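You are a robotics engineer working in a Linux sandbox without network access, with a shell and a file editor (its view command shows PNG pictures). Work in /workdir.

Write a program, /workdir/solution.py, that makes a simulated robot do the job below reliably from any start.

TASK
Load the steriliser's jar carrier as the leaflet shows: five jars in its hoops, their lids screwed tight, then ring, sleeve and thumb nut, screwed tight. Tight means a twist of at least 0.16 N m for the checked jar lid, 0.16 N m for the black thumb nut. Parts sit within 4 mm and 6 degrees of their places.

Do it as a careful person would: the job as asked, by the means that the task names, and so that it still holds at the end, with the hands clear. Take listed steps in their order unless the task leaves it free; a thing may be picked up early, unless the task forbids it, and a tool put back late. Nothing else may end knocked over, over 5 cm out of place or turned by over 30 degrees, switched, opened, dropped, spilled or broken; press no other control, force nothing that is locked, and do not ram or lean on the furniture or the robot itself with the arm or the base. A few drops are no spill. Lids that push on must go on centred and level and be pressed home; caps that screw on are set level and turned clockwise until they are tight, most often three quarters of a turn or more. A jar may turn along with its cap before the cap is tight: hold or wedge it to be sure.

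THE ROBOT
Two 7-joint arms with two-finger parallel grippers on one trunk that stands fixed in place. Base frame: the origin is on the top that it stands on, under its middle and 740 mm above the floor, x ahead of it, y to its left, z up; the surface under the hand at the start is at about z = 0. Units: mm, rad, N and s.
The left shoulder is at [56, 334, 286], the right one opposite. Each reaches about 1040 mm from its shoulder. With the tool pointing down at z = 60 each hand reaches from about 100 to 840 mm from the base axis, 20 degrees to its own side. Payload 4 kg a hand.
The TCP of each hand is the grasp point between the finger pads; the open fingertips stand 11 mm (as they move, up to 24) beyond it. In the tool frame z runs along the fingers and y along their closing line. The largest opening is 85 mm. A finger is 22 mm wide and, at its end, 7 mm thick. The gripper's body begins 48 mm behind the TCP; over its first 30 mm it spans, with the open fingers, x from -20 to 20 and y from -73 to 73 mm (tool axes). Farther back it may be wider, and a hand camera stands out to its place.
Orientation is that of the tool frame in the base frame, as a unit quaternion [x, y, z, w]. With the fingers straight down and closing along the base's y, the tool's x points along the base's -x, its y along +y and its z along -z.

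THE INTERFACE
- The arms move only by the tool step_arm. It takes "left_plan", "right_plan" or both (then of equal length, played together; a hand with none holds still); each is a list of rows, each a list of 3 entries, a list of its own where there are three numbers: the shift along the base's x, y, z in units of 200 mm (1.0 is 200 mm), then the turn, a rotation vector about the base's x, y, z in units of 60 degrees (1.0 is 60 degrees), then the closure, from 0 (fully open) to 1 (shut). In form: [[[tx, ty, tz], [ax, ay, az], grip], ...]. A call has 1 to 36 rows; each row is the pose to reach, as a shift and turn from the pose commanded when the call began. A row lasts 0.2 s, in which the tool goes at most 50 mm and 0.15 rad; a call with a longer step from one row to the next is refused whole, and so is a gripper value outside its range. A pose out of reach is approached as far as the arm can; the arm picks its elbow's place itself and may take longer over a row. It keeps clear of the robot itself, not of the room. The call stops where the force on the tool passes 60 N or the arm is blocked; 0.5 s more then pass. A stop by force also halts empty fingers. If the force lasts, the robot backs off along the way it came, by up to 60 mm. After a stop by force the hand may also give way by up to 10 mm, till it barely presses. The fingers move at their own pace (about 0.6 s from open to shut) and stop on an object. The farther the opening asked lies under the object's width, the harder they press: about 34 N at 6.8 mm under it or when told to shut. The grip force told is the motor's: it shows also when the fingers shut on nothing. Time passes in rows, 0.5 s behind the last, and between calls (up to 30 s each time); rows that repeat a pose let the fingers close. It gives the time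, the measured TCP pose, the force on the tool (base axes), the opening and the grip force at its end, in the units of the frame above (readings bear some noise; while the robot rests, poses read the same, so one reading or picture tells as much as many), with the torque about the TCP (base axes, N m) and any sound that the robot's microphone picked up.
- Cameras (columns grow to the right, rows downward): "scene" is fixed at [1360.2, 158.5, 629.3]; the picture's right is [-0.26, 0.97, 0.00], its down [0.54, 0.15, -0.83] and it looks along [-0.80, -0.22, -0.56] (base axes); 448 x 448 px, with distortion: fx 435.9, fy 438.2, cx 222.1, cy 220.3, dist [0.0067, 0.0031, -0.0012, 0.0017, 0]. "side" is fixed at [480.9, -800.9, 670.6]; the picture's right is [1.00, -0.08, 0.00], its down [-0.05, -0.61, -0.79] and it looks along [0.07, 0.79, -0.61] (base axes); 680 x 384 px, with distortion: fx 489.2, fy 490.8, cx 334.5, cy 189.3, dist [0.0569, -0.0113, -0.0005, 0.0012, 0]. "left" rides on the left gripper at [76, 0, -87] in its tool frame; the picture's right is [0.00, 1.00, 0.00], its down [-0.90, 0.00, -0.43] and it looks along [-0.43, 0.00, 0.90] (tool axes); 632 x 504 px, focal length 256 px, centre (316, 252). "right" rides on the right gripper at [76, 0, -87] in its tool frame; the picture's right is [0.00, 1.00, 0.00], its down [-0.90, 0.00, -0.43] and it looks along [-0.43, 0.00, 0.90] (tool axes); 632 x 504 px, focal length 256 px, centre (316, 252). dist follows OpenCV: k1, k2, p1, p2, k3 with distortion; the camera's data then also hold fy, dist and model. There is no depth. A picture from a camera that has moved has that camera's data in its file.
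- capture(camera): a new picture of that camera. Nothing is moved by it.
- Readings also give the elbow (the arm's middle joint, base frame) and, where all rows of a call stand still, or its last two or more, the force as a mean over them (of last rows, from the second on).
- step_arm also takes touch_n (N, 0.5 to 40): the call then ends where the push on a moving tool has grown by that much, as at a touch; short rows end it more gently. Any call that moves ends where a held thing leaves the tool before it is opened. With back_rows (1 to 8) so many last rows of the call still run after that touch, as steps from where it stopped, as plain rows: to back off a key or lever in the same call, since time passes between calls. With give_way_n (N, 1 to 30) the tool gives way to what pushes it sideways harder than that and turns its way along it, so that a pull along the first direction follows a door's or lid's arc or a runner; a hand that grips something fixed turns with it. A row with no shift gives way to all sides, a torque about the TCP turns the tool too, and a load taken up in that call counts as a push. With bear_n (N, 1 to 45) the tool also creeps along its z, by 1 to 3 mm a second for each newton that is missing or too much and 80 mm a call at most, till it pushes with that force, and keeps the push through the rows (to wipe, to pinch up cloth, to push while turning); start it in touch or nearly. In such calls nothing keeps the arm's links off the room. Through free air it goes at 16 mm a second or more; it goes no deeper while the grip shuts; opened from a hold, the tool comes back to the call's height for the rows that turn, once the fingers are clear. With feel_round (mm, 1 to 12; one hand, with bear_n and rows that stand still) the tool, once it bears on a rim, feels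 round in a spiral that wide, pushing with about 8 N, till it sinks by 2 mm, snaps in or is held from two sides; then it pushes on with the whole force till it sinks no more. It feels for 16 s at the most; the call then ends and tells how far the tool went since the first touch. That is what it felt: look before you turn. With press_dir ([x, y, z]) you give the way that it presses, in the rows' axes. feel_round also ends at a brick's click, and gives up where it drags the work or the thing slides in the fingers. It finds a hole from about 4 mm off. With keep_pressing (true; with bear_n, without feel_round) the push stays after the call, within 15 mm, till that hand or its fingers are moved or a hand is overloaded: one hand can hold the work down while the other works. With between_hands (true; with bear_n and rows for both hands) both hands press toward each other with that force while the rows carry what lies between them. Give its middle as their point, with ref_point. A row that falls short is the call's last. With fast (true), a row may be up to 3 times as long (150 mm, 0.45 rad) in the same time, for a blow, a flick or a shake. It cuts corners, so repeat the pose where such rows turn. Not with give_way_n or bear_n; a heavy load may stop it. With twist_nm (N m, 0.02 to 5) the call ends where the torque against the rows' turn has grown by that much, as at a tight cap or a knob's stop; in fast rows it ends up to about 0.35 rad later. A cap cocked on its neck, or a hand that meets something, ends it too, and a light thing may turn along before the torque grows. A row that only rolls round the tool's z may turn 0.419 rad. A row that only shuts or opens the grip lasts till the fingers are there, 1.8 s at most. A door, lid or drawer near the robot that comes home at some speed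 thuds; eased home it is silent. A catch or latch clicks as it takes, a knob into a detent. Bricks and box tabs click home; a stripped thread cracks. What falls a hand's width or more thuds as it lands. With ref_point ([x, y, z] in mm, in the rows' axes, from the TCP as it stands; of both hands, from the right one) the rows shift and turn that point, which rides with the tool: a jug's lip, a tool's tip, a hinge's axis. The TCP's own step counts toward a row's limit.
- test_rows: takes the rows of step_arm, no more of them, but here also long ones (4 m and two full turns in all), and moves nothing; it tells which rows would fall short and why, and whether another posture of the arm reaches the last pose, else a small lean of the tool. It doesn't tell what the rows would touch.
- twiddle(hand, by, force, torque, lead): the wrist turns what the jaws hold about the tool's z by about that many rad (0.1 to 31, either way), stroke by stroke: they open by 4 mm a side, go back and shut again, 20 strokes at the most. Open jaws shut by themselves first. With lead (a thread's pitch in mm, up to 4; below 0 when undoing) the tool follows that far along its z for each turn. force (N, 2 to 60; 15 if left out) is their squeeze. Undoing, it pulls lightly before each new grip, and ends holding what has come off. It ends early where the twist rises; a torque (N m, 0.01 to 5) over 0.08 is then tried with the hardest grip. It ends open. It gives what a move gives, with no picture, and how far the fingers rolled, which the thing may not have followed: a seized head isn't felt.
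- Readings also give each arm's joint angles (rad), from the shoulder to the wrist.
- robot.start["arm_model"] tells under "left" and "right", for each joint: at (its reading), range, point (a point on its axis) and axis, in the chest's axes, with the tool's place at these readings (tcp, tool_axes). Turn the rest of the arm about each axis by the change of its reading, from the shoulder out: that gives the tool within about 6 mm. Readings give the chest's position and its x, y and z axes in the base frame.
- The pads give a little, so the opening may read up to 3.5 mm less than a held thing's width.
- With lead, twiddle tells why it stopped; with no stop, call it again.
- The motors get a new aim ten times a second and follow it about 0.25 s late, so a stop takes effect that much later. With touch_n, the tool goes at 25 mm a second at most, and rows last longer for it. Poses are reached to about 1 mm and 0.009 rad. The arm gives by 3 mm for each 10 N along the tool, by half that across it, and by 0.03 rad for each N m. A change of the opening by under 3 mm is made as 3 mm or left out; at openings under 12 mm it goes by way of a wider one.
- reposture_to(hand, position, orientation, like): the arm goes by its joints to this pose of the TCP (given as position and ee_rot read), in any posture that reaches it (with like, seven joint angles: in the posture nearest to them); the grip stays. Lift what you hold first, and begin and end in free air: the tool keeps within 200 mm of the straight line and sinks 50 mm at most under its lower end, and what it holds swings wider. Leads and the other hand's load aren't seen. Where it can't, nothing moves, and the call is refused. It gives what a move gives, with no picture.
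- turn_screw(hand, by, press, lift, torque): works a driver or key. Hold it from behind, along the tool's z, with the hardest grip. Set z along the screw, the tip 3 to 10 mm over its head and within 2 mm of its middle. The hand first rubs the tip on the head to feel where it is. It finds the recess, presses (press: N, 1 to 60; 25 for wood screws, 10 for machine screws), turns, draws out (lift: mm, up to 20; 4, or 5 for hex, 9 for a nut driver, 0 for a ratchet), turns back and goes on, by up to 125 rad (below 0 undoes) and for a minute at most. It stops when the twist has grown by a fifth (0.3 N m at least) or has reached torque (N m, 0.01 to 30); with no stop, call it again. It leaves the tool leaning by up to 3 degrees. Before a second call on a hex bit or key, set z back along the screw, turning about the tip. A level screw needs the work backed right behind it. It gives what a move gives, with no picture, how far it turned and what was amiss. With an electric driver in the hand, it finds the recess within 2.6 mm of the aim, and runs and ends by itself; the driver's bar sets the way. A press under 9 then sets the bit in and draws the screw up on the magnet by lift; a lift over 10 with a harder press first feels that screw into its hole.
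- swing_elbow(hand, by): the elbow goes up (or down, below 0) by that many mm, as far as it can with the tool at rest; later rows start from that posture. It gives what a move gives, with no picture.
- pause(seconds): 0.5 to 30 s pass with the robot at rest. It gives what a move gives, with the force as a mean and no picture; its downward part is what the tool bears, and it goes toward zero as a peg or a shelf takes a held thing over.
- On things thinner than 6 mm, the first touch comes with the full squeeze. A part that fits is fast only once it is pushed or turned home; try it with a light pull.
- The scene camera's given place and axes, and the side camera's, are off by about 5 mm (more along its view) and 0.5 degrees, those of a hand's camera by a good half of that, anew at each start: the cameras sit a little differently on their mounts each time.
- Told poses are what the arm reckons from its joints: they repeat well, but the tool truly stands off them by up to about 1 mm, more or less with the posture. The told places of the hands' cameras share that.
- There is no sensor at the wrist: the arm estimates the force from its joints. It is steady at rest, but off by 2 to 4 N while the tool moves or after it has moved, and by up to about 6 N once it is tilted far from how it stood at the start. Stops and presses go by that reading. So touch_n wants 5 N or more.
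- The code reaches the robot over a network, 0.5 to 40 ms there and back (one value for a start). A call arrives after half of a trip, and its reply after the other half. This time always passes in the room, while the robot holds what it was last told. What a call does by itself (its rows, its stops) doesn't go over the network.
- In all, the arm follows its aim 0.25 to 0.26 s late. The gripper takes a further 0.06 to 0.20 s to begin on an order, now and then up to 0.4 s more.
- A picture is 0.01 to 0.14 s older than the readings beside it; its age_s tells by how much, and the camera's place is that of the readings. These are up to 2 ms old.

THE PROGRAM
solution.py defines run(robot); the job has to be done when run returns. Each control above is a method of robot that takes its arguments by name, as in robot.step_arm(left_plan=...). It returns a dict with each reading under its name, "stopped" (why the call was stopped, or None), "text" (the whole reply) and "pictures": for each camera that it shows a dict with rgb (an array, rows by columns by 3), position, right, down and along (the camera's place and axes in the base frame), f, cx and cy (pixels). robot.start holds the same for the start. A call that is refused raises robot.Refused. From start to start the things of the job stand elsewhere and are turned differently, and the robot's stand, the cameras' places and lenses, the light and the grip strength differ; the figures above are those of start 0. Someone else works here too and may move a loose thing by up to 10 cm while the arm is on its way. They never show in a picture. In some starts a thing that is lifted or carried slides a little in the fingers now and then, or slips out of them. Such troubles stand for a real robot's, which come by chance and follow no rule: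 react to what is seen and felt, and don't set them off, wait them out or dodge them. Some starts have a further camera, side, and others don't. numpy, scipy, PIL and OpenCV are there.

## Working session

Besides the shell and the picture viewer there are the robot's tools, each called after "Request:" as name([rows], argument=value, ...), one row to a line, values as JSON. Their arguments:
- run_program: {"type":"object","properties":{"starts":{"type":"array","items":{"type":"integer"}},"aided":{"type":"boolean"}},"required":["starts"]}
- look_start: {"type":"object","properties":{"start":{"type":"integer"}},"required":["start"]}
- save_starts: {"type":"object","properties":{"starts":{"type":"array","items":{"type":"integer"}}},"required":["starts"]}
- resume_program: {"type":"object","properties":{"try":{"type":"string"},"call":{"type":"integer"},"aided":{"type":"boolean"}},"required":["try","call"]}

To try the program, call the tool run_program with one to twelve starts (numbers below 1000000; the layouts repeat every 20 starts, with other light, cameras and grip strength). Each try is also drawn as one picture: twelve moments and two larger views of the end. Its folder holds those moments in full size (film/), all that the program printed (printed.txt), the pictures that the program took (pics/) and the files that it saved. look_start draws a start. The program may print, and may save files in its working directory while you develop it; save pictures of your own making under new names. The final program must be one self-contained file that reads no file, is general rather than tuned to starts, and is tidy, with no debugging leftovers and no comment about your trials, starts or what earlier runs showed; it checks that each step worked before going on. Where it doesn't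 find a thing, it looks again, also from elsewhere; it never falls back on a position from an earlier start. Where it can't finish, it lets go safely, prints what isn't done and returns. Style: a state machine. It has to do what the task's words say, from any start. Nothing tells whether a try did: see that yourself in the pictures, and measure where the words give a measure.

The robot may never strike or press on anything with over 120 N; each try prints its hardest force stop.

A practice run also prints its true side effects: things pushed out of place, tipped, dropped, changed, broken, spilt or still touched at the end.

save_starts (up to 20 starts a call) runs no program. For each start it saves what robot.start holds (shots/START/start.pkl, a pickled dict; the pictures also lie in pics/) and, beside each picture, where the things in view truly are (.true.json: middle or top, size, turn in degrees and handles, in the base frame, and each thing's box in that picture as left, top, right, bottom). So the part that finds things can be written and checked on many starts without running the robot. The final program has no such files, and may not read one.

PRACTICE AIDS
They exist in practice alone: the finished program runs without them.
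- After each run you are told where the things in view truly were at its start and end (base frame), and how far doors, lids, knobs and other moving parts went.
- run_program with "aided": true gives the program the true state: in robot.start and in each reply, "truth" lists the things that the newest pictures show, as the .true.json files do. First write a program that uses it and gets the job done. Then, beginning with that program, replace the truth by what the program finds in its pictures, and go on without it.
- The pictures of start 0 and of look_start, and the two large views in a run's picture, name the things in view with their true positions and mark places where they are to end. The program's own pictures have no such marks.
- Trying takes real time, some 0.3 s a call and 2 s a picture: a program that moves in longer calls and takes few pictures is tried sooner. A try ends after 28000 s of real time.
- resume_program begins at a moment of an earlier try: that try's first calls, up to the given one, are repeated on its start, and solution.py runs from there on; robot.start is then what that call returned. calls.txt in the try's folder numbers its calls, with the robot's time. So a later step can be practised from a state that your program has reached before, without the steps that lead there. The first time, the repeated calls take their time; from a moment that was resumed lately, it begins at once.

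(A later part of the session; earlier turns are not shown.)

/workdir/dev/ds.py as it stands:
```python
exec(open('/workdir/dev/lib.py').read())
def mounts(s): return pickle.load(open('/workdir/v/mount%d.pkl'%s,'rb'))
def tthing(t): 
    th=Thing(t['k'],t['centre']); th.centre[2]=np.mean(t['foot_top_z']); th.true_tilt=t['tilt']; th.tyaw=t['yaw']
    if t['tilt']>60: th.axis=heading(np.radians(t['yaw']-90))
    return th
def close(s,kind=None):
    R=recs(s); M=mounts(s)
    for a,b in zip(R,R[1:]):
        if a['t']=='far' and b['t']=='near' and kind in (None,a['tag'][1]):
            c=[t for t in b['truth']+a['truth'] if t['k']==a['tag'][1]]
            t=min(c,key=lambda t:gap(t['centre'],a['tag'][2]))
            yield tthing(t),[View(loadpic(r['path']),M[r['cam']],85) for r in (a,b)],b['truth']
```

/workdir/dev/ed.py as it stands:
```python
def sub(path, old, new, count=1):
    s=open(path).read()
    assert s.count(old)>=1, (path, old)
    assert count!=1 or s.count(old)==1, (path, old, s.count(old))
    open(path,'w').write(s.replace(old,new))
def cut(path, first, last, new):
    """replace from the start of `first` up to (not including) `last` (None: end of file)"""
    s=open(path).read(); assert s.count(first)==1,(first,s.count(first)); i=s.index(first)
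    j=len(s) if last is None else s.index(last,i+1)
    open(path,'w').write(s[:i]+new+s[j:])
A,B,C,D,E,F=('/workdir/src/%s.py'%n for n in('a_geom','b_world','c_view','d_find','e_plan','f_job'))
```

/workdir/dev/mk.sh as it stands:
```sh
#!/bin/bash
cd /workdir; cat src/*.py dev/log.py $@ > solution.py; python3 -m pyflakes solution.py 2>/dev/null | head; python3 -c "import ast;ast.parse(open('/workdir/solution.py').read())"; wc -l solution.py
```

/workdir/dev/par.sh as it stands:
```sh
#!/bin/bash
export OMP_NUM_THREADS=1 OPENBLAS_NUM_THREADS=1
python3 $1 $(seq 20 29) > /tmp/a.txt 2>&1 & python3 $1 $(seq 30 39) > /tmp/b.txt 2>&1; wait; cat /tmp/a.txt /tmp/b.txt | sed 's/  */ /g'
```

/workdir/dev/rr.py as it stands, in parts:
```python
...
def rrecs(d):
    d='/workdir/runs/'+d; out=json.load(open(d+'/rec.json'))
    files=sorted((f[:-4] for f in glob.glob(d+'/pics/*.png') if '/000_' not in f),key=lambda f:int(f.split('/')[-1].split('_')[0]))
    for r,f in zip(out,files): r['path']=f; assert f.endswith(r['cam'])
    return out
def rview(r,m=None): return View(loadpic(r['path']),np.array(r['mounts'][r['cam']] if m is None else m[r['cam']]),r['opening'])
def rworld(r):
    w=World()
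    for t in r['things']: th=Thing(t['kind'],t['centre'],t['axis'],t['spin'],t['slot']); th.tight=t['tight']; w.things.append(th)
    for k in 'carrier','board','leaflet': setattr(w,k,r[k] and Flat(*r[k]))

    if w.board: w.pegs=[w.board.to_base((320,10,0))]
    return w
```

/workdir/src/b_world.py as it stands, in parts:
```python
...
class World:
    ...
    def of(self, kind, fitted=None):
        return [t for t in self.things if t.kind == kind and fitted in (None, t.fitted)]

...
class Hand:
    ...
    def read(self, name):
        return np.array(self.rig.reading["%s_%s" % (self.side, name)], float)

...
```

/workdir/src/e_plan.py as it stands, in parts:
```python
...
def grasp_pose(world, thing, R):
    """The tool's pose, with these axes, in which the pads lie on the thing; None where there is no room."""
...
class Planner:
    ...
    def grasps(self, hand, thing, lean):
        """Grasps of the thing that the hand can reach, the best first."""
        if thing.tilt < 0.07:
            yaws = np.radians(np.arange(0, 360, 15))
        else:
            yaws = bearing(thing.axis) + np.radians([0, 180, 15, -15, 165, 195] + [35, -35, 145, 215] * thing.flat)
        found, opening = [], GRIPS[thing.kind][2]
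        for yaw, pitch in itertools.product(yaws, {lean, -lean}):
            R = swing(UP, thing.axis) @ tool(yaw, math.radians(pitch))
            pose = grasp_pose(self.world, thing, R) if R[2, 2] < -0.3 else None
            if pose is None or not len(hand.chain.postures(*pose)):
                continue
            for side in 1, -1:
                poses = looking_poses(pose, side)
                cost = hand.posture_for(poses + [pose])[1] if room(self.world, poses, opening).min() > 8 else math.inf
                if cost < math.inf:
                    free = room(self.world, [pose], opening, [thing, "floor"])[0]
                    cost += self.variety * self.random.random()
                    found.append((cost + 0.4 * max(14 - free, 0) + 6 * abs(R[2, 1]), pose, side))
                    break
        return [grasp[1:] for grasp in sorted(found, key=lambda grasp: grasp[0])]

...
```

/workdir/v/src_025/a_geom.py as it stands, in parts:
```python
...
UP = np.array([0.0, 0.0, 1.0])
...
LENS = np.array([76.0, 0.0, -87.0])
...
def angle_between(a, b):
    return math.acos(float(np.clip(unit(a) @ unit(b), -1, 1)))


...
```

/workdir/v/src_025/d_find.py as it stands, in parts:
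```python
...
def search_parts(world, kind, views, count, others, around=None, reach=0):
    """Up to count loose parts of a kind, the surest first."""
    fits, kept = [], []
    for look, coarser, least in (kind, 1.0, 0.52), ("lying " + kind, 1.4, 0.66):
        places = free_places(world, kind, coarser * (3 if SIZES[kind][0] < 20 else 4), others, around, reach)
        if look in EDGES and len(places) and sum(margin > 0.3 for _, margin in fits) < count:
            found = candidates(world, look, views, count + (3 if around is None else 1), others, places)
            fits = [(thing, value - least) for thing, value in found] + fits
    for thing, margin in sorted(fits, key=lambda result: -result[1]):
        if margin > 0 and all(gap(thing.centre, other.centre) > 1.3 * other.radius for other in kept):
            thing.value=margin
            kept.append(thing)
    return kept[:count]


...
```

```bash
cd /workdir && cat dev/rr.py; python3 - <<'EOF'
import json,glob
for f in glob.glob('/workdir/runs/026_*/rec.json'):
    s=open(f).read()
    try: json.loads(s); continue
    except Exception: pass
    i=s.rfind(', {"things"'); open(f,'w').write(s[:i]+']'); json.load(open(f))
EOF
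grep -v "   #" runs/026_start48/log.txt | grep "STATE fetch\|search_parts\|TROUBLE" | awk '$1>469' | grep -v "lid at\|nut at\|ring at\|sleeve at" | cut -c1-200 | head -40
```

```text
exec(open('/workdir/dev/ds.py').read())
def rrecs(d):
    d='/workdir/runs/'+d; out=json.load(open(d+'/rec.json'))
    files=sorted((f[:-4] for f in glob.glob(d+'/pics/*.png') if '/000_' not in f),key=lambda f:int(f.split('/')[-1].split('_')[0]))
    for r,f in zip(out,files): r['path']=f; assert f.endswith(r['cam'])
    return out
def rview(r,m=None): return View(loadpic(r['path']),np.array(r['mounts'][r['cam']] if m is None else m[r['cam']]),r['opening'])
def rworld(r):
    w=World()
    for t in r['things']: th=Thing(t['kind'],t['centre'],t['axis'],t['spin'],t['slot']); th.tight=t['tight']; w.things.append(th)
    for k in 'carrier','board','leaflet': setattr(w,k,r[k] and Flat(*r[k]))

    if w.board: w.pegs=[w.board.to_base((320,10,0))]
    return w
  531   search_parts jar at (335.3, -242.4, 39.0), tilted 90 deg v0.39 
  551 STATE fetch right jar at (335.3, -242.4, 39.0), tilted 90 deg -> jar at (335.6, -243.5, 45.0), tilted 0 deg slot None lean 45
  563   search_parts jar at (335.9, -242.7, 39.0), tilted 90 deg v0.15 err[0.9 0.3 0.0] tilt90
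  565   search_parts no jar
  565 TROUBLE fetch the jar is no longer where it was
  629   search_parts jar at (335.2, -242.6, 39.0), tilted 90 deg v0.28 
  649 STATE fetch right jar at (335.2, -242.6, 39.0), tilted 90 deg -> jar at (335.6, -243.5, 45.0), tilted 0 deg slot None lean 45
  658   search_parts jar at (336.1, -242.9, 39.0), tilted 90 deg v0.13 err[1.1 0.1 0.0] tilt90
  660   search_parts no jar
  660 TROUBLE fetch the jar is no longer where it was
  713   search_parts jar at (335.0, -242.8, 39.0), tilted 90 deg v0.33 
  731 STATE fetch right jar at (335.0, -242.8, 39.0), tilted 90 deg -> jar at (335.6, -243.5, 45.0), tilted 0 deg slot None lean 45
  742   search_parts jar at (336.0, -242.3, 39.0), tilted 90 deg v0.12 err[1.0 0.7 0.0] tilt90
  744   search_parts no jar
  744 TROUBLE fetch the jar is no longer where it was
  797   search_parts jar at (334.9, -242.5, 39.0), tilted 90 deg v0.34 
  814 STATE fetch right jar at (334.9, -242.5, 39.0), tilted 90 deg -> jar at (335.6, -243.5, 45.0), tilted 0 deg slot None lean 45
  825   search_parts jar at (335.9, -242.7, 39.0), tilted 90 deg v0.13 err[0.9 0.3 0.0] tilt90
  827   search_parts no jar
  827 TROUBLE fetch the jar is no longer where it was
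  885   search_parts jar at (335.3, -242.7, 39.0), tilted 90 deg v0.37 
  902 STATE fetch right jar at (335.3, -242.7, 39.0), tilted 90 deg -> jar at (335.6, -243.5, 45.0), tilted 0 deg slot None lean 45
  911   search_parts jar at (336.0, -242.9, 39.0), tilted 90 deg v0.13 err[1.0 0.1 0.0] tilt90
  913   search_parts no jar
  913 TROUBLE fetch the jar is no longer where it was
  974   search_parts jar at (335.0, -242.8, 39.0), tilted 90 deg v0.35 
  994 STATE fetch right jar at (335.0, -242.8, 39.0), tilted 90 deg -> jar at (335.6, -243.5, 45.0), tilted 0 deg slot None lean 45
 1002   search_parts jar at (335.1, -242.8, 39.0), tilted 90 deg v0.09 err[0.1 0.2 0.0] tilt90
 1004   search_parts jar at (330.4, -244.7, 39.0), tilted 90 deg v0.03 err[-4.6 -1.7 0.0] tilt90
 1005 STATE fetch right jar at (330.4, -244.7, 39.0), tilted 90 deg -> jar at (335.6, -243.5, 45.0), tilted 0 deg slot None lean 45
 1009   search_parts jar at (332.4, -243.9, 39.0), tilted 90 deg v0.02 err[-2.6 -0.9 0.0] tilt90
 1011   search_parts no jar
 1011 TROUBLE fetch the jar is no longer where it was
 1074   search_parts jar at (335.3, -242.8, 39.0), tilted 90 deg v0.28 
 1097 STATE fetch right jar at (335.3, -242.8, 39.0), tilted 90 deg -> jar at (335.6, -243.5, 45.0), tilted 0 deg slot None lean 45
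 1103   search_parts jar at (335.8, -243.3, 39.0), tilted 90 deg v0.06 err[0.8 -0.3 0.0] tilt90
 1105   search_parts no jar
 1105 TROUBLE fetch the jar is no longer where it was
 1161   search_parts jar at (335.2, -242.8, 39.0), tilted 90 deg v0.36 
 1178 STATE fetch right jar at (335.2, -242.8, 39.0), tilted 90 deg -> jar at (335.6, -243.5, 45.0), tilted 0 deg slot None lean 45
```

```bash
cd /workdir && cat > /tmp/t1.py <<'EOF'
exec(open('/workdir/dev/rr.py').read())
from PIL import Image
ims=[]
for d,pat in ('026_start48',[1,2]),('026_start40',[0]),('026_start42',[0]),('026_start46',[0]):
    R=rrecs(d); L=open('/workdir/runs/%s/log.txt'%d).read().split('\n')
    idx=[i for i,l in enumerate(L) if 'TROUBLE fetch' in l]
    for k in pat[:1]:
        caps=[int(l.split('capture')[1]) for l in L[:idx[k]] if 'capture' in l][-2:]
        for c in caps:
            print(d,c,[ (np.round(t['centre'][:2]).tolist()) for t in R[c]['truth'] if t['k']=='jar'])
            ims.append(np.array(Image.open(R[c]['path']+'.png').convert('RGB').resize((474,378))))
Image.fromarray(np.vstack([np.hstack(ims[:4]),np.hstack(ims[4:])])).save('/tmp/m.png')
EOF
python3 /tmp/t1.py
```

```text
026_start48 52 [[405.0, -40.0], [335.0, -243.0], [493.0, 48.0], [528.0, -20.0], [416.0, 36.0]]
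026_start48 53 [[405.0, -40.0], [335.0, -243.0], [493.0, 48.0], [528.0, -20.0], [416.0, 36.0]]
026_start40 14 [[308.0, -126.0], [258.0, -248.0], [488.0, -219.0], [329.0, -309.0], [357.0, -207.0]]
026_start40 15 [[308.0, -65.0], [258.0, -248.0], [488.0, -219.0], [329.0, -309.0], [357.0, -207.0]]
026_start42 14 [[501.0, -232.0], [698.0, -251.0], [687.0, -343.0], [541.0, -355.0], [672.0, -166.0]]
026_start42 15 [[463.0, -265.0], [698.0, -251.0], [687.0, -343.0], [541.0, -355.0], [672.0, -166.0]]
026_start46 19 [[676.0, -428.0], [650.0, -345.0], [650.0, -260.0], [571.0, -453.0], [420.0, -130.0]]
026_start46 20 [[676.0, -428.0], [650.0, -345.0], [592.0, -254.0], [571.0, -453.0], [420.0, -130.0]]
```

View /tmp/m.png

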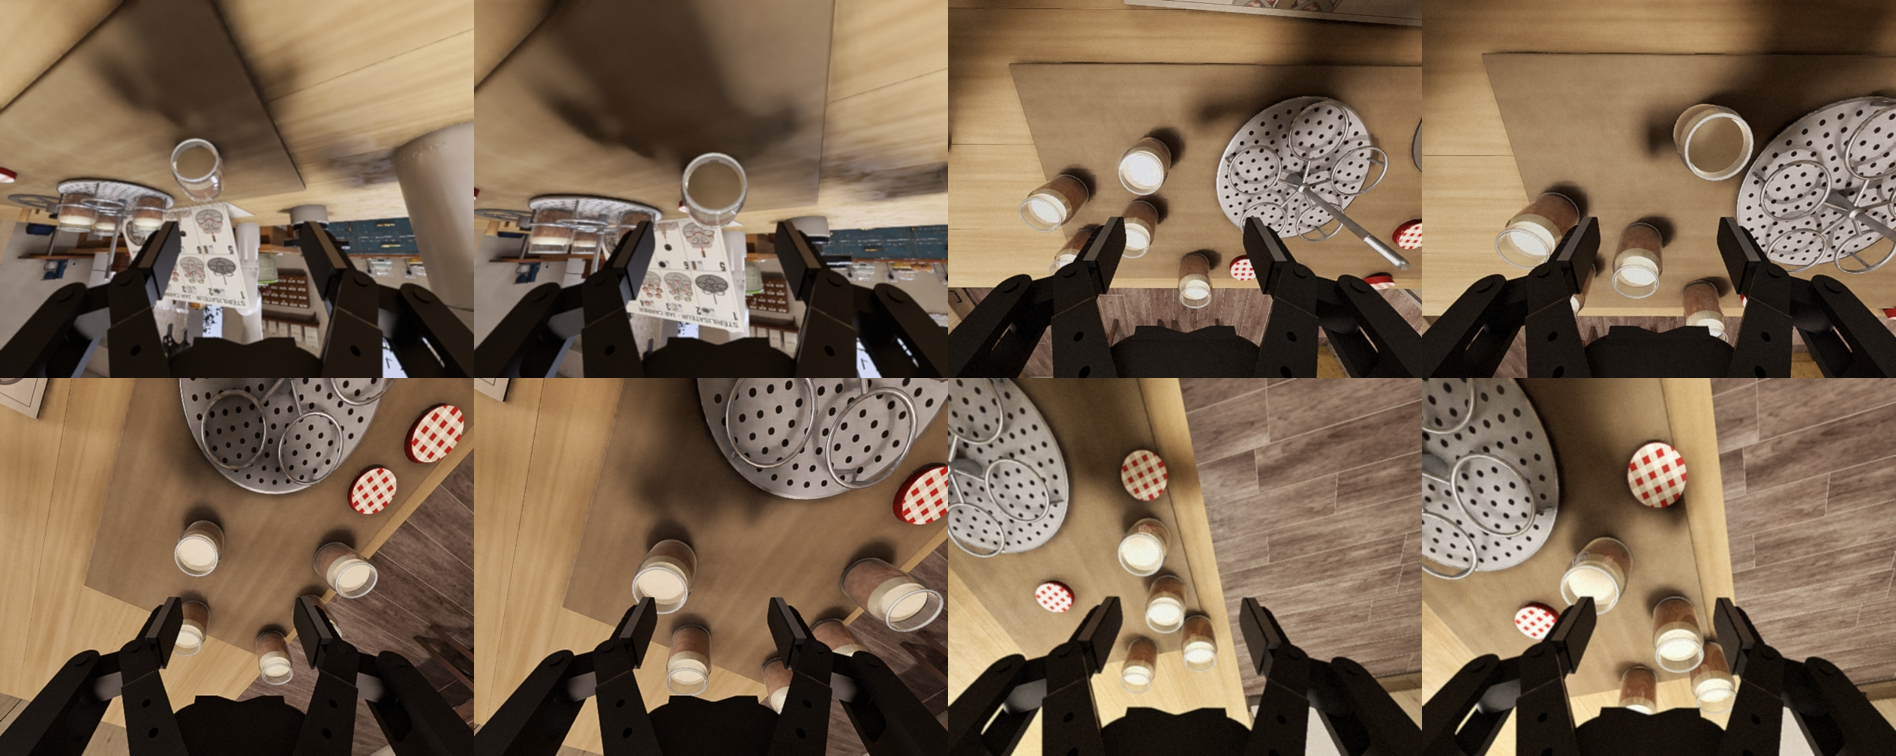

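```bash
cd /workdir && python3 - <<'EOF'
exec(open('/workdir/dev/ed.py').read())
sub(D,'''("lying " + kind, 1.4, 0.66):''','''("lying " + kind, 1.4, 0.66 if around is None else 0.45):''')
EOF
cat > /tmp/t1.py <<'EOF'
exec(open('/workdir/dev/rr.py').read())
d='026_start48'
R=rrecs(d); L=open('/workdir/runs/%s/log.txt'%d).read().split('\n')
idx=[i for i,l in enumerate(L) if 'TROUBLE fetch' in l]
for k in idx[:6]:
    caps=[int(l.split('capture')[1]) for l in L[:k] if 'capture' in l][-2:]
    w=rworld(R[caps[0]]); th=w.of('jar',False)[0]; V=[rview(R[c]) for c in caps]
    for n in 1,2:
        f=search_parts(w,'jar',V[:n],1,[t for t in w.things if t is not th],th.centre,14)
        print(f,[round(t.value,2) for t in f],[np.degrees(angle_between(t.axis,th.axis)).round(1) for t in f],end=' ')
    print()
EOF
python3 /tmp/t1.py
```

```text
[jar at (343.4, -242.2, 39.0), tilted 90 deg] [0.21] [np.float64(25.4)] [jar at (343.8, -242.6, 39.0), tilted 90 deg] [0.12] [np.float64(26.1)] 
[jar at (335.9, -242.7, 39.0), tilted 90 deg] [0.36] [np.float64(4.5)] [jar at (344.3, -242.8, 39.0), tilted 90 deg] [0.13] [np.float64(28.9)] 
[jar at (336.1, -242.9, 39.0), tilted 90 deg] [0.34] [np.float64(4.1)] [jar at (338.3, -241.8, 39.0), tilted 90 deg] [0.17] [np.float64(8.8)] 
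[jar at (336.0, -242.3, 39.0), tilted 90 deg] [0.33] [np.float64(3.9)] [jar at (338.3, -242.3, 39.0), tilted 90 deg] [0.17] [np.float64(8.3)] 
[jar at (335.9, -242.7, 39.0), tilted 90 deg] [0.34] [np.float64(3.4)] [jar at (338.3, -242.0, 39.0), tilted 90 deg] [0.2] [np.float64(8.8)] 
[jar at (336.0, -242.9, 39.0), tilted 90 deg] [0.34] [np.float64(4.1)] [jar at (343.0, -242.4, 39.0), tilted 90 deg] [0.13] [np.float64(24.5)] 
```

```bash
cd /workdir && python3 - <<'EOF'
exec(open('/workdir/dev/ed.py').read())
sub(D,'''0.66 if around is None else 0.45):''','''0.66 if around is None else 0.58):''')
sub(E,'''            pose = grasp_pose(self.world, thing, R) if R[2, 2] < -0.3 else None
''','''            seen_from_above = angle_between(R @ (LENS - 55 * UP), UP) < (0.9 if self.effort < 2 else 1.2)
            pose = grasp_pose(self.world, thing, R) if R[2, 2] < -0.3 and seen_from_above else None
''')
EOF
time dev/par.sh dev/mock.py
```

```text
0 sim 923 cpu 26 tr 18 
1 sim 916 cpu 36 tr 18 
2 sim 803 cpu 24 tr 13 
3 sim 825 cpu 25 tr 17 
4 sim 884 cpu 29 tr 17 
5 sim 889 cpu 28 tr 17 
6 sim 889 cpu 50 tr 15 
7 sim 889 cpu 30 tr 16 
8 sim 922 cpu 28 tr 19 
9 sim 875 cpu 35 tr 18 
10 sim 943 cpu 26 tr 19 
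11 sim 906 cpu 30 tr 17 
12 sim 849 cpu 30 tr 14 
13 sim 816 cpu 22 tr 14 
14 sim 920 cpu 28 tr 17 
15 sim 851 cpu 22 tr 15 
16 sim 908 cpu 31 tr 18 
17 sim 913 cpu 25 tr 19 
18 sim 965 cpu 31 tr 21 
19 sim 901 cpu 28 tr 17 
real	5m11.043s
user	9m36.757s
sys	0m5.813s
```

```bash
cd /workdir && dev/mk.sh
```

```text
2239 solution.py
```

Request:
run_program(starts=[60,61,62,66,68,69,70,71,73,77], aided=true)

```text
start 60: the program ran to its end; ended at 1508 s after 762 calls; force stops 0; side effects: none; picture: runs/027_start60/film.png
truly, at the start (base frame, mm): jar carrier middle [463.0, -10.0, 92.0], turned 45.0 degrees; small rillettes jar middle [308.0, -126.0, 45.0], turned 91.0 degrees; small rillettes jar middle [258.0, -248.0, 45.0], turned -28.0 degrees; small rillettes jar middle [488.0, -219.0, 45.0], turned 45.0 degrees; small rillettes jar middle [329.0, -309.0, 45.0], turned -168.0 degrees; small rillettes jar middle [357.0, -207.0, 45.0], turned 15.0 degrees; clamping ring middle [567.0, 197.0, 23.0], turned 42.0 degrees; wooden sleeve middle [865.0, 90.0, 20.0], turned 64.0 degrees; checked jar lid middle [555.0, -159.0, 17.0], turned 45.0 degrees; checked jar lid middle [631.0, -111.0, 17.0], turned -144.0 degrees; checked jar lid middle [685.0, 77.0, 17.0], turned -48.0 degrees; checked jar lid middle [761.0, -11.0, 15.0], turned -89.0 degrees; checked jar lid middle [787.0, 316.0, 5.0], turned -33.0 degrees; black thumb nut middle [705.0, 252.0, 11.0], turned -80.0 degrees; leaflet middle [275.0, 186.0, 133.0], turned 42.0 degrees; jar board middle [488.0, -35.0, 13.0], turned 45.0 degrees
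truly, at the end (base frame, mm): jar carrier middle [436.0, 4.0, 92.0], turned 44.0 degrees; small rillettes jar middle [390.0, 51.0, 53.0], turned -9.0 degrees; small rillettes jar middle [446.0, -60.0, 53.0], turned -170.0 degrees; small rillettes jar middle [377.0, -23.0, 53.0], turned -21.0 degrees; small rillettes jar middle [503.0, -7.0, 53.0], turned 152.0 degrees; small rillettes jar middle [467.0, 64.0, 53.0], turned -115.0 degrees; clamping ring middle [437.0, 4.0, 99.0], turned 43.0 degrees; wooden sleeve middle [437.0, 5.0, 130.0], turned 35.0 degrees; checked jar lid middle [377.0, -23.0, 83.0], turned -141.0 degrees; checked jar lid middle [446.0, -60.0, 83.0], turned -34.0 degrees; checked jar lid middle [467.0, 64.0, 83.0], turned 26.0 degrees; checked jar lid middle [503.0, -7.0, 83.0], turned 34.0 degrees; checked jar lid middle [390.0, 51.0, 83.0], turned 125.0 degrees; black thumb nut middle [436.0, 4.0, 160.0], turned -87.0 degrees; cheese mill presser middle [194.0, 725.0, 352.0], slid to -0.0 (shut 0.0, open 38.0); cheese mill lid middle [179.0, 740.0, 383.0], turned to -0.0 degrees (shut 0.0, open 100.0)
truly, parts that move: cheese mill presser slides from 0 (shut) to 38 (open) mm: -0 at the start, -0 to -0 on the way, -0 at the end; cheese mill lid turns from 0 (shut) to 100 (open) degrees: -0 at the start, -0 to -0 on the way, -0 at the end
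survey: the carrier is no longer where it was
carry: the left hand did not get where it was sent (stopped in row 6 (left hand): the held thing left the tool; the commanded pose is now the measured one)
insert: the sleeve does not go down in its place
The carrier is loaded.

start 61: the program ran to its end; ended at 1902 s after 1034 calls; force stops 0; side effects: none; picture: runs/027_start61/film.png
truly, at the start (base frame, mm): jar carrier middle [534.0, 60.0, 92.0], turned 45.0 degrees; small rillettes jar middle [383.0, -266.0, 45.0], turned 58.0 degrees; small rillettes jar middle [639.0, -74.0, 45.0], turned 135.0 degrees; small rillettes jar middle [583.0, -131.0, 45.0], turned -54.0 degrees; small rillettes jar middle [335.0, -170.0, 45.0], turned 143.0 degrees; small rillettes jar middle [467.0, -120.0, 45.0], turned 45.0 degrees; clamping ring middle [704.0, 181.0, 23.0], turned 45.0 degrees; wooden sleeve middle [923.0, 128.0, 9.0], turned -119.0 degrees; checked jar lid middle [366.0, -83.0, 17.0], turned -168.0 degrees; checked jar lid middle [686.0, -28.0, 17.0], turned 45.0 degrees; checked jar lid middle [762.0, 24.0, 17.0], turned 141.0 degrees; checked jar lid middle [856.0, 80.0, 14.0], turned 140.0 degrees; checked jar lid middle [752.0, 425.0, 5.0], turned -11.0 degrees; black thumb nut middle [857.0, 294.0, 9.0], turned -96.0 degrees; leaflet middle [308.0, 216.0, 133.0], turned 50.0 degrees; jar board middle [559.0, 36.0, 13.0], turned 45.0 degrees
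truly, at the end (base frame, mm): jar carrier middle [534.0, 60.0, 92.0], turned 45.0 degrees; small rillettes jar middle [599.0, 49.0, 53.0], turned -50.0 degrees; small rillettes jar middle [488.0, 107.0, 53.0], turned -46.0 degrees; small rillettes jar middle [565.0, 120.0, 53.0], turned -153.0 degrees; small rillettes jar middle [546.0, -5.0, 53.0], turned 131.0 degrees; small rillettes jar middle [476.0, 29.0, 53.0], turned -13.0 degrees; clamping ring middle [534.0, 61.0, 99.0], turned 46.0 degrees; wooden sleeve middle [534.0, 60.0, 130.0], turned 82.0 degrees; checked jar lid middle [546.0, -5.0, 83.0], turned -140.0 degrees; checked jar lid middle [476.0, 29.0, 83.0], turned 52.0 degrees; checked jar lid middle [488.0, 107.0, 83.0], turned -153.0 degrees; checked jar lid middle [599.0, 49.0, 83.0], turned -135.0 degrees; checked jar lid middle [565.0, 120.0, 83.0], turned 17.0 degrees; black thumb nut middle [534.0, 60.0, 160.0], turned -100.0 degrees; cheese dish middle [187.0, 732.0, 140.0], turned -135.0 degrees; leaflet middle [310.0, 219.0, 133.0], turned 50.0 degrees
truly, parts that move: nutcracker lever turns from 0 (shut) to 77 (open) degrees: 0 at the start, 0 to 0 on the way, 0 at the end
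insert: the lid does not go down in its place
tighten_lid: a lid does not get tight
insert: the sleeve finds nothing to rest on
carry: there is no way to carry the nut
carry: there is no way to carry the nut
carry: there is no way to carry the nut
carry: there is no way to carry the nut
The carrier is loaded.

start 62: the program ran to its end; ended at 725 s after 434 calls; force stops 0; side effects: none; picture: runs/027_start62/film.png
truly, at the start (base frame, mm): jar carrier middle [497.0, -46.0, 92.0], turned 91.0 degrees; small rillettes jar middle [501.0, -232.0, 45.0], turned -100.0 degrees; small rillettes jar middle [698.0, -251.0, 45.0], turned -104.0 degrees; small rillettes jar middle [687.0, -343.0, 45.0], turned -146.0 degrees; small rillettes jar middle [541.0, -355.0, 45.0], turned -153.0 degrees; small rillettes jar middle [672.0, -166.0, 45.0], turned -97.0 degrees; clamping ring middle [527.0, 161.0, 23.0], turned 91.0 degrees; wooden sleeve middle [451.0, 264.0, 32.0], turned -75.0 degrees; checked jar lid middle [650.0, -72.0, 17.0], turned -16.0 degrees; checked jar lid middle [665.0, 3.0, 17.0], turned 91.0 degrees; checked jar lid middle [664.0, 88.0, 17.0], turned 91.0 degrees; checked jar lid middle [662.0, 173.0, 17.0], turned 91.0 degrees; checked jar lid middle [685.0, 346.0, 5.0], turned 111.0 degrees; black thumb nut middle [614.0, 359.0, 9.0], turned 176.0 degrees; leaflet middle [211.0, 17.0, 133.0], turned 82.0 degrees; jar board middle [532.0, -45.0, 13.0], turned 91.0 degrees
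truly, at the end (base frame, mm): jar carrier middle [497.0, -46.0, 92.0], turned 91.0 degrees; small rillettes jar middle [431.0, -46.0, 53.0], turned -167.0 degrees; small rillettes jar middle [478.0, -108.0, 53.0], turned -178.0 degrees; small rillettes jar middle [552.0, -85.0, 53.0], turned -105.0 degrees; small rillettes jar middle [551.0, -6.0, 53.0], turned -162.0 degrees; small rillettes jar middle [476.0, 15.0, 53.0], turned -176.0 degrees; clamping ring middle [527.0, 161.0, 23.0], turned 91.0 degrees; wooden sleeve middle [451.0, 264.0, 32.0], turned -75.0 degrees; checked jar lid middle [431.0, -46.0, 83.0], turned 143.0 degrees; checked jar lid middle [476.0, 15.0, 83.0], turned -110.0 degrees; checked jar lid middle [551.0, -6.0, 83.0], turned -138.0 degrees; checked jar lid middle [542.0, -43.0, 46.0], turned -24.0 degrees; checked jar lid middle [552.0, -85.0, 83.0], turned 166.0 degrees; black thumb nut middle [614.0, 359.0, 9.0], turned 176.0 degrees
Not done: 1 lid not fitted, 1 ring not fitted, 1 sleeve not fitted, 1 nut not fitted, lid not tight, lid not tight, lid not tight, lid not tight

start 66: the program ran to its end; ended at 1138 s after 591 calls; force stops 0; side effects: none; picture: runs/027_start66/film.png
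truly, at the start (base frame, mm): jar carrier middle [485.0, -130.0, 92.0], turned 90.0 degrees; small rillettes jar middle [676.0, -428.0, 45.0], turned -108.0 degrees; small rillettes jar middle [650.0, -345.0, 45.0], turned 90.0 degrees; small rillettes jar middle [650.0, -260.0, 45.0], turned 90.0 degrees; small rillettes jar middle [571.0, -453.0, 45.0], turned 121.0 degrees; small rillettes jar middle [565.0, -305.0, 45.0], turned 90.0 degrees; clamping ring middle [505.0, 102.0, 23.0], turned 92.0 degrees; wooden sleeve middle [669.0, 261.0, 20.0], turned -5.0 degrees; checked jar lid middle [669.0, -187.0, 17.0], turned 9.0 degrees; checked jar lid middle [480.0, -310.0, 17.0], turned 21.0 degrees; checked jar lid middle [655.0, 0.0, 17.0], turned 90.0 degrees; checked jar lid middle [655.0, 85.0, 17.0], turned 90.0 degrees; checked jar lid middle [562.0, 231.0, 13.0], turned -179.0 degrees; black thumb nut middle [492.0, 247.0, 9.0], turned -13.0 degrees; leaflet middle [185.0, -43.0, 133.0], turned 94.0 degrees; jar board middle [520.0, -130.0, 13.0], turned 90.0 degrees
truly, at the end (base frame, mm): jar carrier middle [485.0, -130.0, 92.0], turned 90.0 degrees; small rillettes jar middle [465.0, -68.0, 53.0], turned -112.0 degrees; small rillettes jar middle [538.0, -90.0, 53.0], turned 8.0 degrees; small rillettes jar middle [466.0, -192.0, 53.0], turned 38.0 degrees; small rillettes jar middle [540.0, -169.0, 53.0], turned 12.0 degrees; small rillettes jar middle [420.0, -128.0, 53.0], turned 23.0 degrees; clamping ring middle [486.0, -129.0, 99.0], turned 90.0 degrees; wooden sleeve middle [486.0, -130.0, 130.0], turned 21.0 degrees; checked jar lid middle [466.0, -192.0, 83.0], turned 58.0 degrees; checked jar lid middle [420.0, -128.0, 83.0], turned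 82.0 degrees; checked jar lid middle [465.0, -68.0, 83.0], turned 170.0 degrees; checked jar lid middle [538.0, -90.0, 83.0], turned -162.0 degrees; checked jar lid middle [540.0, -169.0, 83.0], turned 125.0 degrees; black thumb nut middle [485.0, -130.0, 160.0], turned -12.0 degrees
The carrier is loaded.

start 68: the program ran to its end; ended at 1220 s after 657 calls; force stops 0; side effects: none; picture: runs/027_start68/film.png
truly, at the start (base frame, mm): jar carrier middle [463.0, -10.0, 92.0], turned 45.0 degrees; small rillettes jar middle [245.0, -208.0, 45.0], turned 86.0 degrees; small rillettes jar middle [287.0, -395.0, 27.0], turned -49.0 degrees; small rillettes jar middle [526.0, -233.0, 45.0], turned -131.0 degrees; small rillettes jar middle [270.0, -303.0, 45.0], turned -120.0 degrees; small rillettes jar middle [397.0, -229.0, 45.0], turned -108.0 degrees; clamping ring middle [633.0, 110.0, 23.0], turned 45.0 degrees; wooden sleeve middle [764.0, 256.0, 20.0], turned 96.0 degrees; checked jar lid middle [319.0, -112.0, 17.0], turned -50.0 degrees; checked jar lid middle [615.0, -99.0, 17.0], turned 45.0 degrees; checked jar lid middle [698.0, -50.0, 17.0], turned 36.0 degrees; checked jar lid middle [792.0, 58.0, 17.0], turned -144.0 degrees; checked jar lid middle [821.0, 143.0, 13.0], turned 65.0 degrees; black thumb nut middle [686.0, 245.0, 21.0], turned -14.0 degrees; leaflet middle [323.0, 213.0, 133.0], turned 45.0 degrees; jar board middle [488.0, -35.0, 13.0], turned 45.0 degrees
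truly, at the end (base frame, mm): jar carrier middle [463.0, -10.0, 92.0], turned 45.0 degrees; small rillettes jar middle [404.0, -40.0, 53.0], turned 36.0 degrees; small rillettes jar middle [475.0, -75.0, 53.0], turned 30.0 degrees; small rillettes jar middle [492.0, 49.0, 53.0], turned 97.0 degrees; small rillettes jar middle [530.0, -20.0, 53.0], turned 94.0 degrees; small rillettes jar middle [417.0, 37.0, 53.0], turned 152.0 degrees; clamping ring middle [465.0, -10.0, 99.0], turned 46.0 degrees; wooden sleeve middle [464.0, -10.0, 130.0], turned 97.0 degrees; checked jar lid middle [475.0, -75.0, 83.0], turned 73.0 degrees; checked jar lid middle [404.0, -40.0, 83.0], turned 35.0 degrees; checked jar lid middle [417.0, 37.0, 83.0], turned 167.0 degrees; checked jar lid middle [530.0, -20.0, 83.0], turned -11.0 degrees; checked jar lid middle [492.0, 49.0, 83.0], turned -15.0 degrees; black thumb nut middle [463.0, -10.0, 160.0], turned -42.0 degrees; cheese mill presser middle [194.0, 725.0, 352.0], slid to -0.0 (shut 0.0, open 38.0); cheese mill lid middle [179.0, 740.0, 383.0], turned to -0.0 degrees (shut 0.0, open 100.0)
truly, parts that move: cheese mill presser slides from 0 (shut) to 38 (open) mm: -0 at the start, -0 to -0 on the way, -0 at the end; cheese mill lid turns from 0 (shut) to 100 (open) degrees: -0 at the start, -0 to -0 on the way, -0 at the end
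The carrier is loaded.

start 69: the program ran to its end; ended at 1289 s after 674 calls; force stops 0; side effects: none; picture: runs/027_start69/film.png
truly, at the start (base frame, mm): jar carrier middle [506.0, -103.0, 92.0], turned 135.0 degrees; small rillettes jar middle [602.0, -262.0, 45.0], turned 121.0 degrees; small rillettes jar middle [735.0, -173.0, 45.0], turned 48.0 degrees; small rillettes jar middle [796.0, -119.0, 45.0], turned 42.0 degrees; small rillettes jar middle [770.0, -285.0, 45.0], turned -99.0 degrees; small rillettes jar middle [837.0, -195.0, 45.0], turned 89.0 degrees; clamping ring middle [305.0, 64.0, 23.0], turned -131.0 degrees; wooden sleeve middle [250.0, 166.0, 20.0], turned -157.0 degrees; checked jar lid middle [654.0, -11.0, 17.0], turned 135.0 degrees; checked jar lid middle [617.0, 64.0, 17.0], turned 126.0 degrees; checked jar lid middle [567.0, 136.0, 15.0], turned 163.0 degrees; checked jar lid middle [474.0, 170.0, 17.0], turned 135.0 degrees; checked jar lid middle [414.0, 230.0, 17.0], turned 135.0 degrees; black thumb nut middle [354.0, 289.0, 9.0], turned 57.0 degrees; leaflet middle [281.0, -245.0, 133.0], turned 135.0 degrees; jar board middle [530.0, -78.0, 13.0], turned 135.0 degrees
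truly, at the end (base frame, mm): jar carrier middle [505.0, -103.0, 92.0], turned 135.0 degrees; small rillettes jar middle [458.0, -151.0, 53.0], turned -16.0 degrees; small rillettes jar middle [445.0, -74.0, 53.0], turned -22.0 degrees; small rillettes jar middle [535.0, -164.0, 53.0], turned -48.0 degrees; small rillettes jar middle [514.0, -39.0, 53.0], turned 100.0 degrees; small rillettes jar middle [571.0, -93.0, 53.0], turned 59.0 degrees; clamping ring middle [504.0, -104.0, 99.0], turned -153.0 degrees; wooden sleeve middle [505.0, -104.0, 130.0], turned -160.0 degrees; checked jar lid middle [445.0, -74.0, 83.0], turned 106.0 degrees; checked jar lid middle [514.0, -39.0, 83.0], turned -175.0 degrees; checked jar lid middle [535.0, -164.0, 83.0], turned 25.0 degrees; checked jar lid middle [458.0, -151.0, 83.0], turned -129.0 degrees; checked jar lid middle [571.0, -93.0, 83.0], turned -132.0 degrees; black thumb nut middle [505.0, -103.0, 160.0], turned 59.0 degrees; leaflet middle [277.0, -252.0, 133.0], turned 134.0 degrees; spinner lid middle [-62.0, -641.0, 243.0], turned to -0.0 degrees (shut 0.0, open 95.0)
truly, parts that move: spinner lid turns from 0 (shut) to 95 (open) degrees: -0 at the start, -0 to -0 on the way, -0 at the end
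carry: the left hand did not get where it was sent (stopped in row 5 (left hand): the held thing left the tool; the commanded pose is now the measured one)
The carrier is loaded.

start 70: the program ran to its end; ended at 1390 s after 688 calls; force stops 0; side effects: none; picture: runs/027_start70/film.png
truly, at the start (base frame, mm): jar carrier middle [463.0, -10.0, 92.0], turned 45.0 degrees; small rillettes jar middle [394.0, -362.0, 45.0], turned 107.0 degrees; small rillettes jar middle [359.0, -269.0, 45.0], turned 112.0 degrees; small rillettes jar middle [214.0, -329.0, 27.0], turned -44.0 degrees; small rillettes jar middle [294.0, -138.0, 45.0], turned -79.0 degrees; small rillettes jar middle [514.0, -225.0, 45.0], turned 141.0 degrees; clamping ring middle [611.0, 148.0, 23.0], turned -48.0 degrees; wooden sleeve middle [753.0, 236.0, 9.0], turned -46.0 degrees; checked jar lid middle [555.0, -159.0, 17.0], turned 45.0 degrees; checked jar lid middle [615.0, -99.0, 17.0], turned 45.0 degrees; checked jar lid middle [712.0, -62.0, 15.0], turned -47.0 degrees; checked jar lid middle [762.0, 28.0, 17.0], turned 178.0 degrees; checked jar lid middle [839.0, 246.0, 5.0], turned 90.0 degrees; black thumb nut middle [675.0, 261.0, 21.0], turned 63.0 degrees; leaflet middle [286.0, 215.0, 133.0], turned 46.0 degrees; jar board middle [488.0, -35.0, 13.0], turned 45.0 degrees
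truly, at the end (base frame, mm): jar carrier middle [463.0, -10.0, 92.0], turned 45.0 degrees; small rillettes jar middle [530.0, -19.0, 53.0], turned 57.0 degrees; small rillettes jar middle [405.0, -39.0, 53.0], turned 60.0 degrees; small rillettes jar middle [475.0, -75.0, 53.0], turned 24.0 degrees; small rillettes jar middle [416.0, 38.0, 53.0], turned 168.0 degrees; small rillettes jar middle [492.0, 49.0, 53.0], turned -7.0 degrees; clamping ring middle [465.0, -10.0, 99.0], turned -28.0 degrees; wooden sleeve middle [464.0, -10.0, 130.0], turned 39.0 degrees; checked jar lid middle [405.0, -39.0, 83.0], turned 34.0 degrees; checked jar lid middle [475.0, -75.0, 83.0], turned 76.0 degrees; checked jar lid middle [530.0, -19.0, 83.0], turned 88.0 degrees; checked jar lid middle [492.0, 49.0, 83.0], turned -22.0 degrees; checked jar lid middle [416.0, 38.0, 83.0], turned 159.0 degrees; black thumb nut middle [463.0, -10.0, 160.0], turned 48.0 degrees; cheese mill middle [178.0, 723.0, 245.0], turned -135.0 degrees; cheese dish middle [116.0, 661.0, 140.0], turned -135.0 degrees
fetch: the jar is no longer where it was
hold_jar: reposture_to was refused: it found no way there; nothing moved
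The carrier is loaded.

start 71: the program ran to its end; ended at 1199 s after 628 calls; force stops 0; side effects: none; picture: runs/027_start71/film.png
truly, at the start (base frame, mm): jar carrier middle [463.0, -11.0, 92.0], turned 45.0 degrees; small rillettes jar middle [318.0, -216.0, 45.0], turned 142.0 degrees; small rillettes jar middle [250.0, -264.0, 45.0], turned 92.0 degrees; small rillettes jar middle [488.0, -219.0, 45.0], turned 45.0 degrees; small rillettes jar middle [291.0, -132.0, 45.0], turned 130.0 degrees; small rillettes jar middle [410.0, -294.0, 45.0], turned 120.0 degrees; clamping ring middle [633.0, 110.0, 23.0], turned 45.0 degrees; wooden sleeve middle [745.0, 246.0, 20.0], turned 137.0 degrees; checked jar lid middle [555.0, -159.0, 17.0], turned 45.0 degrees; checked jar lid middle [615.0, -99.0, 17.0], turned 45.0 degrees; checked jar lid middle [736.0, -42.0, 14.0], turned 147.0 degrees; checked jar lid middle [780.0, 32.0, 17.0], turned 135.0 degrees; checked jar lid middle [716.0, 315.0, 5.0], turned 135.0 degrees; black thumb nut middle [817.0, 140.0, 11.0], turned 85.0 degrees; leaflet middle [252.0, 195.0, 133.0], turned 43.0 degrees; jar board middle [488.0, -35.0, 13.0], turned 45.0 degrees
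truly, at the end (base frame, mm): jar carrier middle [463.0, -10.0, 92.0], turned 45.0 degrees; small rillettes jar middle [492.0, 49.0, 53.0], turned 15.0 degrees; small rillettes jar middle [527.0, -20.0, 53.0], turned 43.0 degrees; small rillettes jar middle [417.0, 35.0, 53.0], turned 21.0 degrees; small rillettes jar middle [404.0, -39.0, 53.0], turned -31.0 degrees; small rillettes jar middle [473.0, -75.0, 53.0], turned -7.0 degrees; clamping ring middle [464.0, -10.0, 99.0], turned 45.0 degrees; wooden sleeve middle [463.0, -11.0, 130.0], turned 81.0 degrees; checked jar lid middle [404.0, -39.0, 83.0], turned 163.0 degrees; checked jar lid middle [473.0, -75.0, 83.0], turned 122.0 degrees; checked jar lid middle [527.0, -20.0, 83.0], turned -89.0 degrees; checked jar lid middle [492.0, 49.0, 83.0], turned -132.0 degrees; checked jar lid middle [417.0, 35.0, 83.0], turned -149.0 degrees; black thumb nut middle [463.0, -10.0, 160.0], turned 50.0 degrees
The carrier is loaded.

start 73: the program ran to its end; ended at 1412 s after 711 calls; force stops 0; side effects: none; picture: runs/027_start73/film.png
truly, at the start (base frame, mm): jar carrier middle [485.0, -30.0, 92.0], turned 90.0 degrees; small rillettes jar middle [614.0, -341.0, 45.0], turned 112.0 degrees; small rillettes jar middle [649.0, -230.0, 45.0], turned -90.0 degrees; small rillettes jar middle [566.0, -198.0, 45.0], turned -126.0 degrees; small rillettes jar middle [513.0, -299.0, 45.0], turned -41.0 degrees; small rillettes jar middle [468.0, -202.0, 45.0], turned -148.0 degrees; clamping ring middle [520.0, 176.0, 23.0], turned 90.0 degrees; wooden sleeve middle [548.0, 306.0, 32.0], turned -169.0 degrees; checked jar lid middle [698.0, -143.0, 15.0], turned 155.0 degrees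; checked jar lid middle [679.0, 23.0, 17.0], turned -133.0 degrees; checked jar lid middle [655.0, 100.0, 17.0], turned 90.0 degrees; checked jar lid middle [655.0, 185.0, 17.0], turned 90.0 degrees; checked jar lid middle [678.0, 265.0, 17.0], turned 87.0 degrees; black thumb nut middle [450.0, 298.0, 21.0], turned -174.0 degrees; jar board middle [520.0, -30.0, 13.0], turned 90.0 degrees; leaflet middle [190.0, 10.0, 133.0], turned 93.0 degrees
truly, at the end (base frame, mm): jar carrier middle [500.0, -39.0, 92.0], turned 69.0 degrees; small rillettes jar middle [536.0, -96.0, 53.0], turned -5.0 degrees; small rillettes jar middle [459.0, -90.0, 53.0], turned -156.0 degrees; small rillettes jar middle [564.0, -22.0, 53.0], turned 128.0 degrees; small rillettes jar middle [502.0, 25.0, 53.0], turned 131.0 degrees; small rillettes jar middle [439.0, -17.0, 53.0], turned 122.0 degrees; clamping ring middle [499.0, -38.0, 99.0], turned 70.0 degrees; wooden sleeve middle [499.0, -39.0, 130.0], turned -172.0 degrees; checked jar lid middle [459.0, -90.0, 83.0], turned -49.0 degrees; checked jar lid middle [439.0, -17.0, 83.0], turned -105.0 degrees; checked jar lid middle [502.0, 25.0, 83.0], turned -135.0 degrees; checked jar lid middle [564.0, -22.0, 83.0], turned 102.0 degrees; checked jar lid middle [536.0, -96.0, 83.0], turned -139.0 degrees; black thumb nut middle [500.0, -39.0, 160.0], turned -177.0 degrees
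insert: the right hand did not get where it was sent (None)
insert: the jar does not go down in its place
The carrier is loaded.

start 77: the program ran to its end; ended at 1298 s after 669 calls; force stops 0; side effects: none; picture: runs/027_start77/film.png
truly, at the start (base frame, mm): jar carrier middle [522.0, 23.0, 92.0], turned -137.0 degrees; small rillettes jar middle [310.0, -120.0, 45.0], turned -105.0 degrees; small rillettes jar middle [457.0, -298.0, 45.0], turned 53.0 degrees; small rillettes jar middle [523.0, -184.0, 45.0], turned 45.0 degrees; small rillettes jar middle [304.0, -350.0, 27.0], turned 136.0 degrees; small rillettes jar middle [397.0, -177.0, 45.0], turned -147.0 degrees; clamping ring middle [669.0, 146.0, 23.0], turned 45.0 degrees; wooden sleeve middle [800.0, 253.0, 20.0], turned -41.0 degrees; checked jar lid middle [590.0, -124.0, 17.0], turned 45.0 degrees; checked jar lid middle [656.0, -76.0, 17.0], turned 126.0 degrees; checked jar lid middle [716.0, -20.0, 17.0], turned 75.0 degrees; checked jar lid middle [771.0, 57.0, 17.0], turned 45.0 degrees; checked jar lid middle [871.0, 223.0, 5.0], turned 154.0 degrees; black thumb nut middle [739.0, 306.0, 9.0], turned 167.0 degrees; leaflet middle [253.0, 207.0, 133.0], turned 58.0 degrees; jar board middle [523.0, 0.0, 13.0], turned 45.0 degrees
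truly, at the end (base frame, mm): jar carrier middle [482.0, 69.0, 92.0], turned -136.0 degrees; small rillettes jar middle [418.0, 80.0, 53.0], turned -151.0 degrees; small rillettes jar middle [541.0, 99.0, 53.0], turned 41.0 degrees; small rillettes jar middle [473.0, 135.0, 53.0], turned -85.0 degrees; small rillettes jar middle [528.0, 22.0, 53.0], turned -91.0 degrees; small rillettes jar middle [451.0, 11.0, 53.0], turned 112.0 degrees; clamping ring middle [482.0, 69.0, 99.0], turned 8.0 degrees; wooden sleeve middle [481.0, 68.0, 130.0], turned -53.0 degrees; checked jar lid middle [451.0, 11.0, 83.0], turned 15.0 degrees; checked jar lid middle [418.0, 80.0, 83.0], turned -179.0 degrees; checked jar lid middle [528.0, 22.0, 83.0], turned -121.0 degrees; checked jar lid middle [473.0, 135.0, 83.0], turned 60.0 degrees; checked jar lid middle [541.0, 99.0, 83.0], turned -143.0 degrees; black thumb nut middle [482.0, 69.0, 160.0], turned 169.0 degrees; cheese mill presser middle [230.0, 760.0, 352.0], slid to -0.0 (shut 0.0, open 38.0); cheese mill lid middle [215.0, 775.0, 383.0], turned to -0.0 degrees (shut 0.0, open 100.0)
truly, parts that move: cheese mill presser slides from 0 (shut) to 38 (open) mm: -0 at the start, -0 to -0 on the way, -0 at the end; cheese mill lid turns from 0 (shut) to 100 (open) degrees: -0 at the start, -0 to -0 on the way, -0 at the end
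survey: the carrier is no longer where it was
The carrier is loaded.
```

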